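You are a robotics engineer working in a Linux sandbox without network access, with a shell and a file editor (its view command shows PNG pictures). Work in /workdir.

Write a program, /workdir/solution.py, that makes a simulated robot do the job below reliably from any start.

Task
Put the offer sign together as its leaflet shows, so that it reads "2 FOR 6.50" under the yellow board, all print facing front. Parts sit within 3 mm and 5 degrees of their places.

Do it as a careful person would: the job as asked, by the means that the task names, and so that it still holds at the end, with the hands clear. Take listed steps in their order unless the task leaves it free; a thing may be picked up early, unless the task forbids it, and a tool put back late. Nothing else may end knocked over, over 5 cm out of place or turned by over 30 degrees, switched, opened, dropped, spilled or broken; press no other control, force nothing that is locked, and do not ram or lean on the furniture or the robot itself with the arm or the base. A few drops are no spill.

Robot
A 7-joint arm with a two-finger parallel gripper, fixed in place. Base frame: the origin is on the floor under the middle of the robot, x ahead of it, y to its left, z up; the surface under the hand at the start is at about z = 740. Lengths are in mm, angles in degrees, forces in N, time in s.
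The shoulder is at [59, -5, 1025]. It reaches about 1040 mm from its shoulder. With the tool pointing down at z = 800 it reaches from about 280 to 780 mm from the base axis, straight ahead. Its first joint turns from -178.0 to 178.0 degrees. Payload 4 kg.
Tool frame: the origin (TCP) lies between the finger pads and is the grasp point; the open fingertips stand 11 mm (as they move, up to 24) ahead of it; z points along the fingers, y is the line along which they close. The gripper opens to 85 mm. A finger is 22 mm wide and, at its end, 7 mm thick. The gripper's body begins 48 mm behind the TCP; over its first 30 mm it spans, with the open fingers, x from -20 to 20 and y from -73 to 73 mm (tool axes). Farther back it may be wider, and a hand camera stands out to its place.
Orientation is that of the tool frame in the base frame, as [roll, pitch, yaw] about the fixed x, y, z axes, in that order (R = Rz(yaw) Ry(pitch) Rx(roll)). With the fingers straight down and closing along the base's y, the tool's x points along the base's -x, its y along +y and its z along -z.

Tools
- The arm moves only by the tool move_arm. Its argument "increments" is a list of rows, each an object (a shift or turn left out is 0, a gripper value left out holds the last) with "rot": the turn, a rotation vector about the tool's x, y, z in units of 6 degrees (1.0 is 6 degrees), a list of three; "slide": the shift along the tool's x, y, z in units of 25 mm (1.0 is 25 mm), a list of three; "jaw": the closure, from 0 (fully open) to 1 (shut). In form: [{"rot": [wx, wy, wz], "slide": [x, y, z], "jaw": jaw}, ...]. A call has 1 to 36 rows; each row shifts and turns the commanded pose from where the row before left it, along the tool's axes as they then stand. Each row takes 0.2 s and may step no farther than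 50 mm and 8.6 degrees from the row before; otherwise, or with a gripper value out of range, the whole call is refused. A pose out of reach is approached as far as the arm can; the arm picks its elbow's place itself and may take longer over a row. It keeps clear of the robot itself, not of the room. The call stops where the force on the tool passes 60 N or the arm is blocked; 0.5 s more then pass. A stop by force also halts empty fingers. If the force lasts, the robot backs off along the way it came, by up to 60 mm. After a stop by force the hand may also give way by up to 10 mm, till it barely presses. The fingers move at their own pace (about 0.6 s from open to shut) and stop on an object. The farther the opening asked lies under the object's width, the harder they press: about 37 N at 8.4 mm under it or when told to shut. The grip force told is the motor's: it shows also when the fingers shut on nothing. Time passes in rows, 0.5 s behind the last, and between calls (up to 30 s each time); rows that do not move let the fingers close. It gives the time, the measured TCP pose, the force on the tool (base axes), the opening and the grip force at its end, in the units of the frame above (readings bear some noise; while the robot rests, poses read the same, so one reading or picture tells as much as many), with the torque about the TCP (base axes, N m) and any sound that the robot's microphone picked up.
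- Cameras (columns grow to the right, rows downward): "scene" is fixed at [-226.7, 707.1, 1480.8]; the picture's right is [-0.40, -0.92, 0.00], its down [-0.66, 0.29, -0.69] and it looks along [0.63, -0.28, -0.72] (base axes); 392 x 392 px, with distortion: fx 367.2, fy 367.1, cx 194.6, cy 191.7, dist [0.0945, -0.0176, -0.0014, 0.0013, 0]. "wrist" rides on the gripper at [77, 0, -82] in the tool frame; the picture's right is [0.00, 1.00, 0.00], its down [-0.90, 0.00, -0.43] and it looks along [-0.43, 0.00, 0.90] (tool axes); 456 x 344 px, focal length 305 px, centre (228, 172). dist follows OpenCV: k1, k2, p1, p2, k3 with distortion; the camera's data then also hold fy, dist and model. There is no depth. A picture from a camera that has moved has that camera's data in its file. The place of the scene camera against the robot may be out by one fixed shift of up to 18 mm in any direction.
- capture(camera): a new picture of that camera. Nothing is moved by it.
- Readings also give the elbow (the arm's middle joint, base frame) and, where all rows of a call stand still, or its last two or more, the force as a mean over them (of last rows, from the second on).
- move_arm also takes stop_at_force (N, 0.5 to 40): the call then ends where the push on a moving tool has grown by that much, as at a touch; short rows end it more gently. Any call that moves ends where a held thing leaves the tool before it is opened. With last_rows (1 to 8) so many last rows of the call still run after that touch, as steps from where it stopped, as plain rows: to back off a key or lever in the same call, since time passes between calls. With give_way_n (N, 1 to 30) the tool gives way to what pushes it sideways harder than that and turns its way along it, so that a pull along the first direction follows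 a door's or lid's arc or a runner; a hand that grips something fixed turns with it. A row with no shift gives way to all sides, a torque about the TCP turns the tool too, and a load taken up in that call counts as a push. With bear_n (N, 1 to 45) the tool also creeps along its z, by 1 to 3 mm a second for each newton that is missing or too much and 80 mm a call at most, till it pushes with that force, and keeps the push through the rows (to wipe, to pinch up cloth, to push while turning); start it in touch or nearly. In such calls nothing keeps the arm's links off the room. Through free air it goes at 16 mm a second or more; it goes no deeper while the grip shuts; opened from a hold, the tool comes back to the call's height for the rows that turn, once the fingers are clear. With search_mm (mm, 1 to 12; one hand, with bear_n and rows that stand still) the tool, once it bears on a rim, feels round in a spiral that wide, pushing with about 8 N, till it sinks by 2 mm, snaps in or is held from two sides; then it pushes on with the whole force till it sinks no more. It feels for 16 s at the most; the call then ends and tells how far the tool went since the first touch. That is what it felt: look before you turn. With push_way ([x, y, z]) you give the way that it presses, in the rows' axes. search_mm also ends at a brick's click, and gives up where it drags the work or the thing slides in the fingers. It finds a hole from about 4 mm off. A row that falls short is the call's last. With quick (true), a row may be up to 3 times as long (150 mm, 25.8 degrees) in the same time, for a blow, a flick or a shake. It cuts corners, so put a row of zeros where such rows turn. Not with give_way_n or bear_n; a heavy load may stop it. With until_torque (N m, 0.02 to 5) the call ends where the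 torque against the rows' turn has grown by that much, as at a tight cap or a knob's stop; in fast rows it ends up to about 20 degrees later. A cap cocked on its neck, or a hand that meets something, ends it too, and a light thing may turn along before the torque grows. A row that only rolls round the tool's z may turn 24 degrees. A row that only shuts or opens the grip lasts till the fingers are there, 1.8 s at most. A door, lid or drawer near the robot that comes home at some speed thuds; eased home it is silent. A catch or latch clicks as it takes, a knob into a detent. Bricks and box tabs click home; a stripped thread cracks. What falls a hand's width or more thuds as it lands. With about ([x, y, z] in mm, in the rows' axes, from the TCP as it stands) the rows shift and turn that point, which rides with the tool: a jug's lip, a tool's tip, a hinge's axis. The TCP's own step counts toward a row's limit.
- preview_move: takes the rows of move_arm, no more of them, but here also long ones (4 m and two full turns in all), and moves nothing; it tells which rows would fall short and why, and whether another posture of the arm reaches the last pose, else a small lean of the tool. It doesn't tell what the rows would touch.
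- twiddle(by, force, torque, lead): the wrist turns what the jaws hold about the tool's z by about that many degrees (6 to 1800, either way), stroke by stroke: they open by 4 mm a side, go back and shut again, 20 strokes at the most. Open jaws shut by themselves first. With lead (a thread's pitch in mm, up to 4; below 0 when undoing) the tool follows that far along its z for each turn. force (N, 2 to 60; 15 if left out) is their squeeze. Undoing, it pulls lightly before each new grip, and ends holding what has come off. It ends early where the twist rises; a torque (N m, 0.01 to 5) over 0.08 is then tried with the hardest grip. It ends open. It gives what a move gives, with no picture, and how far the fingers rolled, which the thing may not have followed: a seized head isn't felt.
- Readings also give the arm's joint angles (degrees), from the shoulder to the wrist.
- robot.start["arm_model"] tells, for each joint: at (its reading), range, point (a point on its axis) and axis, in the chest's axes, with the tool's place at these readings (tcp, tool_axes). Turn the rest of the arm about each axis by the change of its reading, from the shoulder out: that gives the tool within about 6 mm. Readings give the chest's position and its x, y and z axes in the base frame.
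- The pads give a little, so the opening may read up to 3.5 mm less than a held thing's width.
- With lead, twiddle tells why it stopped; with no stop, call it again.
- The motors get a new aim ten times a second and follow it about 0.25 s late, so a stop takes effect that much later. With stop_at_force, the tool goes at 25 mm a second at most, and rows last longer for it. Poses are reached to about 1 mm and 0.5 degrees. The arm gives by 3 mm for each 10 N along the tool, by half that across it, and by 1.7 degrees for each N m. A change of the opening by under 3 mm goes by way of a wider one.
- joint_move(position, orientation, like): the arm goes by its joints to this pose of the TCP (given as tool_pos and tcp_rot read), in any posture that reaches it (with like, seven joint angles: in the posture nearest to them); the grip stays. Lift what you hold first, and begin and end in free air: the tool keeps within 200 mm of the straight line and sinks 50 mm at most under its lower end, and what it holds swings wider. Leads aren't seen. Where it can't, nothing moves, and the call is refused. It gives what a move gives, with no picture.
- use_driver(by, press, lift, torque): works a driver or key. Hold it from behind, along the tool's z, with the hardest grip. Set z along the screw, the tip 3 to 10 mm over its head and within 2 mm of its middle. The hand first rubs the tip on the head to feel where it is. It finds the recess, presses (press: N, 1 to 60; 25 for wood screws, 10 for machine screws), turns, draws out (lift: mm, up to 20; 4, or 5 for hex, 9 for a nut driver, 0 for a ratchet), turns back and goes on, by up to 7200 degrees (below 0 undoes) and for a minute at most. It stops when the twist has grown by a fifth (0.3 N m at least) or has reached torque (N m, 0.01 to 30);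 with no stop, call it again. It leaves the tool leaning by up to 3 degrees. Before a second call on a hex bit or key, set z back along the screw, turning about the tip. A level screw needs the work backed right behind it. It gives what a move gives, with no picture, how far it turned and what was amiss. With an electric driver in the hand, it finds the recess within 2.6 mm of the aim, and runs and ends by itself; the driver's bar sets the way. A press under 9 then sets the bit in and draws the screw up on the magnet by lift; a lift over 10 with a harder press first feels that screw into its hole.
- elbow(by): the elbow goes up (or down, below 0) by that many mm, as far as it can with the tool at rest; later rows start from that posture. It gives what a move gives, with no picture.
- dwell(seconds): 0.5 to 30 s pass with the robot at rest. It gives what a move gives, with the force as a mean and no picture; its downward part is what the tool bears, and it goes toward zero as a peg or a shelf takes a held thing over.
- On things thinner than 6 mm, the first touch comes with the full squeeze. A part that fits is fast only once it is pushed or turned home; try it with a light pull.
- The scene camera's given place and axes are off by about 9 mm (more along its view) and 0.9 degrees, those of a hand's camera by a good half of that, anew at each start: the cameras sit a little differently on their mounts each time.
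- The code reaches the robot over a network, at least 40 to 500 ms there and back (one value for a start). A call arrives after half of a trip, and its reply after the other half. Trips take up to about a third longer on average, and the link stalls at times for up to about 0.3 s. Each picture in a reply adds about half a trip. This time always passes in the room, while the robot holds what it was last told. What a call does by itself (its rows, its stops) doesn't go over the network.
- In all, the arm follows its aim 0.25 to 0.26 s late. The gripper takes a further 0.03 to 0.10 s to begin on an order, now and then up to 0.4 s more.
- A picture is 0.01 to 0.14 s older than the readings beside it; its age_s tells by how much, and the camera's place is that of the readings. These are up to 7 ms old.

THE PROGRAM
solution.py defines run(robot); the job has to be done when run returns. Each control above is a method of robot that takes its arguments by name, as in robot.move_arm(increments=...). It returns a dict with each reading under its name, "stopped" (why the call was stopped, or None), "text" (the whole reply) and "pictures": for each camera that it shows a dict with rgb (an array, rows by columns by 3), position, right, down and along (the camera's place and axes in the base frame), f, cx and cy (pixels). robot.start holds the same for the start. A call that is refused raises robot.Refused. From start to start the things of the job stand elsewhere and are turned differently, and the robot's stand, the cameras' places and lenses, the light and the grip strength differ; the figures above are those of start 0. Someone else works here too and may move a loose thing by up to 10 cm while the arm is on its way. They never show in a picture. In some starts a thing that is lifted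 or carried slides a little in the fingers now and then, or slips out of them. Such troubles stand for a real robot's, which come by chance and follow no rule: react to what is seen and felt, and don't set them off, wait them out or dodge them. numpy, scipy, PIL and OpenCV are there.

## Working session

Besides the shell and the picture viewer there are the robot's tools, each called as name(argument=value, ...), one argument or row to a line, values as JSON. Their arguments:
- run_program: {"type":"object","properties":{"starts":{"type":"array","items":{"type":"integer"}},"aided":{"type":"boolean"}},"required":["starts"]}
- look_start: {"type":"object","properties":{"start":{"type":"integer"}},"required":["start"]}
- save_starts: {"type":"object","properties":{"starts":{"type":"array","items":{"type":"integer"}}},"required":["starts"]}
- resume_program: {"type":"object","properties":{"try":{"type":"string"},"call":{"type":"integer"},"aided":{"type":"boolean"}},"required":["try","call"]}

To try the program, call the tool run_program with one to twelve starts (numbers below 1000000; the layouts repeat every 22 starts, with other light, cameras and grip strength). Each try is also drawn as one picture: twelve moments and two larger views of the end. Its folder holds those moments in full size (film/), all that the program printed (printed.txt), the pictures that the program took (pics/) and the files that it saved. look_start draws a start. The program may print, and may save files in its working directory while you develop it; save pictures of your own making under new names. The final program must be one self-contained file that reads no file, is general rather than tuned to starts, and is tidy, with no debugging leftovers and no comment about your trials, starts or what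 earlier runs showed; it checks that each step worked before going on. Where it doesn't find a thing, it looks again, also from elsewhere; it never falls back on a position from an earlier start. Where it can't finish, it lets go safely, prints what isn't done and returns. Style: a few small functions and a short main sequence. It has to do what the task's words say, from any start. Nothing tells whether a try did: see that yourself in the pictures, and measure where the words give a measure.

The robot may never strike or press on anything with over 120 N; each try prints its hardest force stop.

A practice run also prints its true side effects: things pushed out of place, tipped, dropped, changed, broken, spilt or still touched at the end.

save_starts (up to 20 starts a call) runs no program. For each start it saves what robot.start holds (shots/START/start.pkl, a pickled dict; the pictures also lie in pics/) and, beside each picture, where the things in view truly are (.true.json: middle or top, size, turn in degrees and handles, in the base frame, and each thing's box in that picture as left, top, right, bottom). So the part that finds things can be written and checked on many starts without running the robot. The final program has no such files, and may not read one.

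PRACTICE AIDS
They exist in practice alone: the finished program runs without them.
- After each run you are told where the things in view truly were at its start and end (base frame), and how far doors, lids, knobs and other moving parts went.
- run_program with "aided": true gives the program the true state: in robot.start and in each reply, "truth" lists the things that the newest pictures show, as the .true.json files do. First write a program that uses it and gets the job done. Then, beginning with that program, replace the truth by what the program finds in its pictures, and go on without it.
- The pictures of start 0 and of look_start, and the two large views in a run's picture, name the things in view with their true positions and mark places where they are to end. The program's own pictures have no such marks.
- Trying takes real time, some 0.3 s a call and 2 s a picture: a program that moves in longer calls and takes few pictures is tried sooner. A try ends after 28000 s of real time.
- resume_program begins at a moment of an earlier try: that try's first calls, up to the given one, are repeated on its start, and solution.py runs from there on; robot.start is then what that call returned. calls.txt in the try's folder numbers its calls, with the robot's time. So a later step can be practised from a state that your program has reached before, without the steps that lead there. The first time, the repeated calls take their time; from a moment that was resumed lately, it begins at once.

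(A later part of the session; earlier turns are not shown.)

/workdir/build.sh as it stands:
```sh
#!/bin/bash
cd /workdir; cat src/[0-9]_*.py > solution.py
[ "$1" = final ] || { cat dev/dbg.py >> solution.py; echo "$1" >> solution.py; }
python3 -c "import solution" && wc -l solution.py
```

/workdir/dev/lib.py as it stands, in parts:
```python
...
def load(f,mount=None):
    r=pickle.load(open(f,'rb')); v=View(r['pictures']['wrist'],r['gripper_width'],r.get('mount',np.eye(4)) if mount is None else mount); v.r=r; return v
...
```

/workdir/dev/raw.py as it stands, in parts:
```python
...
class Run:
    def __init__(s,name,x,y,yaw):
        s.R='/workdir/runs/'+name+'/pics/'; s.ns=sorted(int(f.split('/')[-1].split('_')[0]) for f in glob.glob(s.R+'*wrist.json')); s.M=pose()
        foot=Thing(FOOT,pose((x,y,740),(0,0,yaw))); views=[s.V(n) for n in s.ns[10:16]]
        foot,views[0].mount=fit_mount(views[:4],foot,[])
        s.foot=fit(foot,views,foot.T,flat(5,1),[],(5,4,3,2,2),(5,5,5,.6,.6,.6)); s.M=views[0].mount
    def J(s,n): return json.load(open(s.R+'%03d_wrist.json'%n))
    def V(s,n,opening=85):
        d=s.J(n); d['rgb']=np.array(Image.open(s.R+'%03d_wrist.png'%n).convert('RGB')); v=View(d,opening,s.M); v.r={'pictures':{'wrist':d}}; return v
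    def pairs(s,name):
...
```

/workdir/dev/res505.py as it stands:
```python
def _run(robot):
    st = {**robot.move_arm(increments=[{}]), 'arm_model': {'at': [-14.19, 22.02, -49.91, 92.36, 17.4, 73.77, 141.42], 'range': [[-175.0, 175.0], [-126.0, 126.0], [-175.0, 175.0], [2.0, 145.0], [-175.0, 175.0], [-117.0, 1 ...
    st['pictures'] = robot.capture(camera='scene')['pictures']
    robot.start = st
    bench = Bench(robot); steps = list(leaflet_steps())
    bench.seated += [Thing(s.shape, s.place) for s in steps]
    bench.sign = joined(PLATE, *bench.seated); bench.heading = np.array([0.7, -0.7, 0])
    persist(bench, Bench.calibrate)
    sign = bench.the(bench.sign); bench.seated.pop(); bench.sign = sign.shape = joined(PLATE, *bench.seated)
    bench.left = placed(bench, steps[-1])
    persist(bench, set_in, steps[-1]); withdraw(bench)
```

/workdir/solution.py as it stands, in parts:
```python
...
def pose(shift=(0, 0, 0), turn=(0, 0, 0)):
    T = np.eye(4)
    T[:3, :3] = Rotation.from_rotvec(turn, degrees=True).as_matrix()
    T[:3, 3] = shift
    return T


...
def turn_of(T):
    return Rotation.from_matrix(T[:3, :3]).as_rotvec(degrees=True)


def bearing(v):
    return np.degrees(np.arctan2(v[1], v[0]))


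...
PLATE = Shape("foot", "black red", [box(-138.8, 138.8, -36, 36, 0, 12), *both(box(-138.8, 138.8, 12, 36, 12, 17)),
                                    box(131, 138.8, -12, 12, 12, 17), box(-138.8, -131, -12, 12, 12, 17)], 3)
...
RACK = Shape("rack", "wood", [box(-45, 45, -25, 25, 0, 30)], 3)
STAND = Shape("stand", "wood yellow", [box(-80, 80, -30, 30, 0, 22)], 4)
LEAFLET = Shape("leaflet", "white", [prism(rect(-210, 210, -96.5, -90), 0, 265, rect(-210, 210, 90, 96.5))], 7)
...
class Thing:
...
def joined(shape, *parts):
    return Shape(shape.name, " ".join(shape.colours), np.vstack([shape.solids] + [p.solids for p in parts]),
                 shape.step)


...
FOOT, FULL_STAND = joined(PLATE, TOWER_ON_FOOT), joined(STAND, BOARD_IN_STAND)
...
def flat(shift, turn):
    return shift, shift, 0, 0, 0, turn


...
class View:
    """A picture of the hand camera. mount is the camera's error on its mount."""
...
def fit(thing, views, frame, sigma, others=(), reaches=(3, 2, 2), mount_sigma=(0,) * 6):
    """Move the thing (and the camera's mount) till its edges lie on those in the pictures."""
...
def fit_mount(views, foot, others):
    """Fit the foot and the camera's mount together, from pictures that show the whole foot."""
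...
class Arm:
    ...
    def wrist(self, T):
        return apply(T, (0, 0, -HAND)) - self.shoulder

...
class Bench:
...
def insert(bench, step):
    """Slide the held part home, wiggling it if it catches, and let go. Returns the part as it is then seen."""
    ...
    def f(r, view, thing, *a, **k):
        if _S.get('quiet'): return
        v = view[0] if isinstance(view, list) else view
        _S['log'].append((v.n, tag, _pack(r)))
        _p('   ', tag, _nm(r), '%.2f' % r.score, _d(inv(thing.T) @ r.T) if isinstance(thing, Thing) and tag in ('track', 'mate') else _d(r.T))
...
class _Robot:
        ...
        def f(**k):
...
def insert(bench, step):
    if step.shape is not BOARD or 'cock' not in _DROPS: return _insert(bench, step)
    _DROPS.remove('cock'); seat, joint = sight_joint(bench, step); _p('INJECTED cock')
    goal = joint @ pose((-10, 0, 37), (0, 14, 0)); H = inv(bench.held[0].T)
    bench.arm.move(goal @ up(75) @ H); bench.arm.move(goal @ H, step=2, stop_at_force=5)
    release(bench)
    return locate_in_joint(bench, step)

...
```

```bash
cd /workdir && ./build.sh final >/dev/null && python3 - <<'EOF'
import sys,json,glob; sys.path.insert(0,'/workdir')
from solution import *
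from PIL import Image
np.set_printoptions(precision=2,suppress=True)
R='/workdir/runs/035_start505/pics/'
def V(n,opening=85,mount=pose()):
    d=json.load(open(R+'%03d_wrist.json'%n)); d['rgb']=np.array(Image.open(R+'%03d_wrist.png'%n).convert('RGB')); return View(d,opening,mount)
ns=[int(f[-14:-11]) for f in sorted(glob.glob(R+'*wrist.json'))]
foot=Thing(FOOT,pose((336,561,740),(0,0,-42)))
views=[V(n) for n in ns[10:16]]
foot,views[0].mount=fit_mount(views[:4],foot,[])
foot=fit(foot,views,foot.T,flat(5,1),[],(5,4,3,2,2),(5,5,5,.6,.6,.6)); M=views[0].mount
print(foot.T[:3,3],bearing(foot.T[:,0]),foot.score,M[:3,3],turn_of(M))
s=open('dev/res505.py').read()
i=s.index('    bench.seated +=');j=s.index('    bench.left')
s=s[:i]+'''    bench.seated += [Thing(s.shape, s.place) for s in steps[:-1]]
    bench.sign = joined(PLATE, *bench.seated); bench.heading = np.array([0.7, -0.7, 0]); bench.mount = np.array(%r); bench.ahead = 64
    bench.things = [Thing(bench.sign, pose((300, 631, 740), (0, 0, -43))), Thing(STAND, pose((411, 644, 740), (0, 0, -49))), Thing(LEAFLET, pose((515, 803, 740), (0, 0, -55))), Thing(RACK, pose((507, 413, 740), (0, 0, -38)))]
'''%M.tolist()+s[j:]
open('dev/res505.py','w').write(s)
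EOF
./build.sh && cat dev/res505.py >> solution.py
```

```text
[336.29 561.61 740.  ] -42.33988339309687 0.6758120560399306 [-2.4  -6.64  2.89] [ 0.23 -0.09 -0.06]
1608 solution.py
```

resume_program(
  try="035_start505",
  call=416,
  aided=true,
)

```text
start 505: the program ran to its end; ended at 1309 s after 80 calls; force stops 0; side effects: none; picture: runs/042_start505/film.png
truly, at the start (base frame, mm): sign foot middle [336.0, 561.0, 771.0], turned -42.0 degrees; figure two block middle [272.0, 402.0, 765.0], turned -123.0 degrees; word block middle [60.0, 603.0, 765.0], turned -102.0 degrees; figure six block middle [241.0, 482.0, 765.0], turned 123.0 degrees; figure five block middle [239.0, 765.0, 765.0], turned 132.0 degrees; figure zero block middle [95.0, 678.0, 765.0], turned -180.0 degrees; end piece middle [150.0, 598.0, 765.0], turned 115.0 degrees; grooved post middle [487.0, 426.0, 798.0], turned -128.0 degrees; grooved post middle [528.0, 394.0, 798.0], turned -128.0 degrees; offer board middle [410.0, 643.0, 785.0], turned -48.0 degrees; figure eight block middle [158.0, 500.0, 765.0], turned -50.0 degrees; figure three block middle [483.0, 352.0, 765.0], turned -40.0 degrees; post holder middle [507.0, 410.0, 755.0], turned -38.0 degrees; card holder middle [409.0, 642.0, 751.0], turned -48.0 degrees; pen carton middle [559.0, 170.0, 749.0], turned 44.0 degrees
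truly, at the end (base frame, mm): sign foot middle [300.0, 631.0, 771.0], turned -43.0 degrees; figure two block middle [236.0, 690.0, 777.0], turned -43.0 degrees; word block middle [270.0, 659.0, 777.0], turned -43.0 degrees; figure six block middle [308.0, 624.0, 777.0], turned -42.0 degrees; figure five block middle [337.0, 597.0, 777.0], turned -43.0 degrees; figure zero block middle [362.0, 574.0, 777.0], turned -43.0 degrees; end piece middle [385.0, 553.0, 777.0], turned -43.0 degrees; grooved post middle [213.0, 712.0, 824.0], turned -43.0 degrees; grooved post middle [388.0, 550.0, 824.0], turned 137.0 degrees; offer board middle [300.0, 632.0, 853.0], turned -43.0 degrees; card holder middle [411.0, 644.0, 751.0], turned -49.0 degrees; figure eight block middle [158.0, 500.0, 765.0], turned -50.0 degrees
```

```bash
cd /workdir && cut -c1-260 runs/042_start505/log.txt | grep -v "elbow" | head -50
```

```text
STEP board call 2
  [pic 1 call 5 t=1114] q [ 62.  38. -29.  49.  15. 100. 143.]
  [pic 2 call 9 t=1124] q [ 84.  45.  35.  42. -17.  88. -76.]
    track foot 0.69 [0.6 0.7 0. ] [0.  0.  0.4]
    read_board board 0.74 [289.1 640.5 840.5] [  7.   19.1 -42. ]
  CHECK board 0.74 [-1.7 -0.9 24.2] [-0.5 19.9  0.2]
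  TRUE [('sign ', [300.0, 631.0, 771.0], -43.0, 0), ('end p', [385.0, 553.0, 777.0], -43.0, 0), ('groov', [213.0, 712.0, 825.0], -43.0, 0), ('groov', [389.0, 550.0, 824.0], 137.0, 0), ('offer', [296.0, 636.0, 878.0], -43.0, 20)]
  [pic 3 call 13 t=1134] q [ 40.  46. -33.  65.  14.  75. 147.]
    track post 0.68 [-1.2 -0.6 -0. ] [-0.   0.1 -0. ]
  STRAIGHTEN False
  PLAN board [289.1 640.5 840.5] [  7.   19.1 -42. ] w3 c1.4 -> insert joint 0
  [pic 4 call 17 t=1143] q [ 58.  51.   2.  45. -21.  81.  83.]
    track board 0.79 [0.  0.3 0. ] [-0. -0.  0.]
  move True {'stop_at_force': 4} err [-0.8 -0.5  1. ] [ 0.  -0.2 -0.2] F [-0.3, -0.2, 0.5] Tq [-0.01, -0.04, -0.02] w 20.8  call 18
  PICKED board grasp [-0.  -0.  71.8] [  0. 180.   0.] skew [0. 0. 0.] [-0.  0. -0.] w 2.8 38.5
  move True {'stop_at_force': 15} err [ 0.2  0.1 -0.7] [ 0. -0. -0.] F [-0.1, -0.2, 0.0] Tq [0.01, -0.01, -0.01] w 2.8  call 20
  [pic 5 call 22 t=1154] q [79. 55. 11. 32. -9. 93. 64.]
    track foot 0.58 [-0.1 -0.2  0. ] [ 0.   0.  -0.1]
    track post 0.80 [-0.1 -0.   0. ] [ 0.  0. -0.]
    track post 0.00 [-0.  0.  0.] [ 0.  0. -0.]
    shift [-0.06 -0.01  0.  ] slack 0.0
  move False {'step': 3, 'stop_at_force': 2.5} err [ 0.4  1.1 -3.5] [-0.   0.2  0.1] F [0.2, 0.1, 0.6] Tq [0.02, 0.05, -0.01] w 2.8 stopped in row 5: touch call 24
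  [pic 6 call 27 t=1164] q [79. 55.  9. 33. -7. 92. 64.]
    track foot 0.64 [0.  0.1 0. ] [ 0.  0. -0.]
    track post 0.77 [-0.1  0.1  0. ] [ 0.  0. -0.]
    track post 0.00 [ 0. -0.  0.] [0. 0. 0.]
    shift [-0.07  0.04  0.  ] slack 0.0
  move False {'step': 3, 'stop_at_force': 2.5} err [ 1.   0.1 -2.7] [-0.   0.5  0.1] F [0.1, -0.4, -0.4] Tq [0.04, 0.01, 0.01] w 2.8 stopped in row 6: touch call 29
  [pic 7 call 32 t=1174] q [78. 56.  7. 32. -6. 93. 63.]
    track foot 0.65 [ 0.2 -0.   0. ] [ 0.  0. -0.]
    track post 0.81 [-0.2  0.1  0. ] [ 0.  0. -0.]
    track post 0.00 [-0.  0.  0.] [0. 0. 0.]
    shift [-0.1   0.05  0.  ] slack 0.0
  move False {'step': 3, 'stop_at_force': 2.5} err [ 0.7 -0.1 -2.3] [0.2 0.7 0. ] F [0.3, 0.5, 1.0] Tq [0.05, 0.1, 0.0] w 2.8 stopped in row 6: touch call 34
  [pic 8 call 37 t=1184] q [78. 55.  6. 33. -5. 92. 62.]
    track foot 0.62 [-0.   0.3  0. ] [0. 0. 0.]
    track post 0.78 [-0.1 -0.1  0. ] [ 0.  0. -0.]
    track post 0.00 [0. 0. 0.] [ 0.  0. -0.]
    shift [-0.07 -0.04  0.  ] slack 0.0
  move True {'step': 3, 'stop_at_force': 2.5} err [-0.9  1.  -0.2] [0.1 0.1 0. ] F [0.0, 0.6, 0.1] Tq [0.01, 0.01, 0.02] w 2.8  call 39
  move True {'step': 1.2, 'stop_at_force': 2.5} err [-0.9  0.1  0.3] [0.2 0.1 0. ] F [-0.6, -0.3, -0.1] Tq [0.0, -0.01, 0.06] w 2.8  call 40
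  move True {'step': 4, 'stop_at_force': 10} err [-2.5  0.3  0.5] [ 0.1 -0.3  0. ] F [2.9, -4.0, 0.5] Tq [-0.14, -0.07, 0.11] w 2.8  call 41
  move False {'step': 1.2, 'stop_at_force': 8} err [ -3.2   0.7 -13.5] [ 0.1  0.2 -0.3] F [1.6, -3.9, 1.1] Tq [-0.04, 0.07, 0.05] w 2.8 stopped in row 8: touch call 42
  move False {'step': 0.8, 'stop_at_force': 12} err [ -3.5   0.3 -12.2] [-0.  -0.  -0.1] F [0.9, -1.9, 1.0] Tq [-0.06, 0.03, 0.08] w 2.8 stopped in row 32: touch call 43
  move True {'step': 0.8, 'stop_at_force': 12} err [ -3.9   1.  -11.2] [-0.1  0.4 -0.2] F [2.7, -7.4, 14.1] Tq [-0.12, 0.35, 0.2] w 3.0  call 45
  SEAT [3.3 1.1 5.2] [0.1 0.4 0.2]
  [pic 9 call 50 t=1227] q [ 68.  37. -15.  49.   7.  99. 148.]
  [pic 10 call 53 t=1236] q [ 84.  45.  35.  41. -17.  88. -75.]
    track foot 0.70 [-0.3  0.  -0. ] [0.  0.  0.1]
    read_board board 0.82 [300.3 632.6 814.5] [  0.3   0.4 -42.6]
```

```bash
cd /workdir && cut -c1-260 runs/042_start505/log.txt | grep -v "elbow" | tail -n +51
```

```text
  CHECK board 0.82 [-1.   0.2  0.5] [0.2 0.4 0.1]
  TRUE [('sign ', [300.0, 631.0, 771.0], -43.0, 0), ('end p', [386.0, 552.0, 777.0], -43.0, 2), ('groov', [213.0, 712.0, 825.0], -43.0, 1), ('groov', [391.0, 548.0, 825.0], 137.0, 3), ('offer', [300.0, 632.0, 852.0], -43.0, 1)]
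  [pic 11 call 57 t=1246] q [ 40.  47. -33.  64.  14.  75. 147.]
    track post 0.67 [-1.1 -0.5 -0. ] [-0.  -2.7 -0. ]
  move True {'stop_at_force': 4} err [ 0.9 -0.4 -0.8] [ 0.1 -0.1  0. ] F [0.8, 1.2, -0.3] Tq [-0.03, 0.04, 0.0] w 27.6  call 62
  move True {'step': 1, 'stop_at_force': 10} err [ 0.1  0.  -0.7] [-0.3 -0.   0. ] F [1.4, 0.3, 2.7] Tq [-0.02, 0.04, 0.01] w 14.2  call 64
  STRAIGHTEN True
  TRUE [('sign ', [300.0, 631.0, 771.0], -43.0, 0), ('end p', [385.0, 553.0, 777.0], -43.0, 0), ('groov', [213.0, 712.0, 824.0], -43.0, 0), ('groov', [388.0, 550.0, 824.0], 137.0, 0), ('offer', [300.0, 632.0, 853.0], -43.0, 0)]
  [pic 12 call 72 t=1283] q [ 63.  38. -26.  49.  13.  99. 144.]
  [pic 13 call 75 t=1292] q [ 80.  45.  23.  40.  -8.  88. -79.]
    track foot 0.73 [ 0.2 -0.3 -0. ] [0.  0.  0.1]
    read_board board 0.81 [300.7 631.8 815.3] [ -0.1  -0.1 -42.6]
  CHECK board 0.81 [-0.7  0.4  1.3] [-0.1 -0.1  0.1]
  TRUE [('sign ', [300.0, 631.0, 771.0], -43.0, 0), ('end p', [385.0, 553.0, 777.0], -43.0, 0), ('groov', [213.0, 712.0, 824.0], -43.0, 0), ('groov', [388.0, 550.0, 824.0], 137.0, 0), ('offer', [300.0, 632.0, 853.0], -43.0, 0)]
  [pic 14 call 78 t=1301] q [ 40.  47. -33.  64.  14.  75. 148.]
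    track post 0.73 [-0.2 -0.6 -0. ] [-0.   0.1  0. ]
  STRAIGHTEN False
DONE board
END cpu 6 pics 14 calls 80 rss 139
```

resume_program(
  try="035_start505",
  call=412,
  aided=true,
)

```text
start 505: the program ran to its end; ended at 1190 s after 40 calls; force stops 0; side effects: none; picture: runs/043_start505/film.png
truly, at the start (base frame, mm): sign foot middle [336.0, 561.0, 771.0], turned -42.0 degrees; figure two block middle [272.0, 402.0, 765.0], turned -123.0 degrees; word block middle [60.0, 603.0, 765.0], turned -102.0 degrees; figure six block middle [241.0, 482.0, 765.0], turned 123.0 degrees; figure five block middle [239.0, 765.0, 765.0], turned 132.0 degrees; figure zero block middle [95.0, 678.0, 765.0], turned -180.0 degrees; end piece middle [150.0, 598.0, 765.0], turned 115.0 degrees; grooved post middle [487.0, 426.0, 798.0], turned -128.0 degrees; grooved post middle [528.0, 394.0, 798.0], turned -128.0 degrees; offer board middle [410.0, 643.0, 785.0], turned -48.0 degrees; figure eight block middle [158.0, 500.0, 765.0], turned -50.0 degrees; figure three block middle [483.0, 352.0, 765.0], turned -40.0 degrees; post holder middle [507.0, 410.0, 755.0], turned -38.0 degrees; card holder middle [409.0, 642.0, 751.0], turned -48.0 degrees; pen carton middle [559.0, 170.0, 749.0], turned 44.0 degrees
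truly, at the end (base frame, mm): sign foot middle [300.0, 631.0, 771.0], turned -43.0 degrees; figure two block middle [236.0, 690.0, 777.0], turned -43.0 degrees; word block middle [270.0, 659.0, 777.0], turned -43.0 degrees; figure six block middle [308.0, 624.0, 777.0], turned -43.0 degrees; figure five block middle [337.0, 597.0, 777.0], turned -42.0 degrees; figure zero block middle [362.0, 574.0, 777.0], turned -42.0 degrees; end piece middle [385.0, 553.0, 777.0], turned -43.0 degrees; grooved post middle [213.0, 712.0, 824.0], turned -43.0 degrees; grooved post middle [389.0, 550.0, 824.0], turned 137.0 degrees; offer board middle [300.0, 631.0, 853.0], turned -43.0 degrees; figure eight block middle [158.0, 500.0, 765.0], turned -50.0 degrees; card holder middle [411.0, 644.0, 751.0], turned -49.0 degrees
truly, parts that move: brown mailer left inner wall turns from 90 (shut) to 0 (open) degrees: 0 at the start, 0 to 0 on the way, 0 at the end; brown mailer left wall top turns from 90 (shut) to 0 (open) degrees: 0 at the start, 0 to 0 on the way, 0 at the end; brown mailer left lid wing turns from 90 (shut) to 0 (open) degrees: 0 at the start, 0 to 0 on the way, 0 at the end
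```

```bash
cd /workdir && cut -c1-260 runs/043_start505/log.txt | grep -v "elbow" | head -30
```

```text
STEP board call 2
  [pic 1 call 5 t=1098] q [ 63.  38. -28.  49.  15. 100. 143.]
  [pic 2 call 9 t=1108] q [ 84.  46.  36.  40. -18.  90. -75.]
    track foot 0.71 [0.8 0.5 0. ] [0.  0.  0.4]
    read_board board 0.78 [288.7 639.8 841.8] [  6.4  18.8 -42. ]
  CHECK board 0.78 [-2.2 -1.2 25.6] [-0.9 19.3  0.3]
  TRUE [('sign ', [300.0, 631.0, 771.0], -43.0, 0), ('end p', [385.0, 553.0, 777.0], -43.0, 0), ('groov', [213.0, 712.0, 825.0], -43.0, 1), ('groov', [389.0, 549.0, 825.0], 137.0, 1), ('offer', [299.0, 633.0, 877.0], -43.0, 20)]
  [pic 3 call 13 t=1119] q [ 44.  45. -22.  65.   6.  74. 153.]
    track post 0.72 [-0.6 -0.5 -0. ] [ 0.  -0.9 -0. ]
  STRAIGHTEN False
  PLAN board [288.7 639.8 841.8] [  6.4  18.8 -42. ] w3 c1.3 -> insert joint 0
  [pic 4 call 16 t=1126] q [ 55.  52. -10.  44. -11.  81.  78.]
    track board 0.69 [0.  0.4 0. ] [-0.  -0.   0.1]
  move True {'stop_at_force': 4} err [-0.3 -0.4  0.5] [-0.1 -0.1  0.1] F [-0.6, 0.8, 0.3] Tq [-0.01, -0.01, 0.0] w 20.7  call 17
  PICKED board grasp [-0.  -0.  71.8] [  0. 180.   0.] skew [ 0.  0. -0.] [-0. -0. -0.] w 2.9 38.8
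  move True {'stop_at_force': 15} err [ 0.5 -0.2 -0.3] [-0.1 -0.1  0.1] F [0.2, -0.1, -0.5] Tq [0.02, 0.01, -0.01] w 2.9  call 19
  [pic 5 call 21 t=1137] q [76. 55. -1. 34.  1. 92. 61.]
    track foot 0.64 [-0.5 -0.   0. ] [ 0.  0. -0.]
    track post 0.79 [-0.1  0.2  0. ] [0. 0. 0.]
    track post 0.00 [0. 0. 0.] [0. 0. 0.]
    shift [-0.06  0.09  0.  ] slack 0.0
  move True {'step': 3, 'stop_at_force': 2.5} err [ 0.6  0.5 -0.4] [-0.1  0.  -0.2] F [0.5, -0.2, 0.2] Tq [0.02, 0.01, 0.01] w 2.9  call 23
  move True {'step': 1.2, 'stop_at_force': 2.5} err [0.3 0.5 0.9] [0.1 0.  0.1] F [0.3, -0.5, 0.0] Tq [0.02, 0.03, 0.0] w 2.9  call 24
  move True {'step': 4, 'stop_at_force': 10} err [0.1 0.8 0.7] [ 0.2  0.  -0. ] F [-1.3, -0.6, -1.1] Tq [-0.1, 0.08, 0.09] w 2.9  call 25
  move False {'step': 1.2, 'stop_at_force': 8} err [ 0.4  0.4 -7.8] [ 0.1 -0.1  0.1] F [0.2, -0.2, 0.8] Tq [-0.1, -0.06, 0.01] w 2.9 stopped in row 13: touch call 26
  SEAT [-0.4  0.3  1.8] [-0.1 -0.1 -0.1]
  [pic 6 call 31 t=1164] q [ 65.  37. -20.  49.  10.  99. 146.]
  [pic 7 call 34 t=1173] q [ 82.  45.  30.  40. -14.  89. -76.]
    track foot 0.71 [0.5 0.  0. ] [0.  0.  0.1]
    read_board board 0.81 [300.6 631.5 815.7] [ -0.1  -0.1 -42.6]
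```

```bash
cd /workdir && rm -rf bak/src_044 && cp -r src bak/src_044 && ./build.sh final && grep -n "development\|pickle\|open(\|truth\|_p(" solution.py; awk 'length>120' solution.py; python3 -m pyflakes solution.py 2>/dev/null; md5sum solution.py
```

```text
1465 solution.py
5626a3dc0ef68329951ed63b6f499229  solution.py
```

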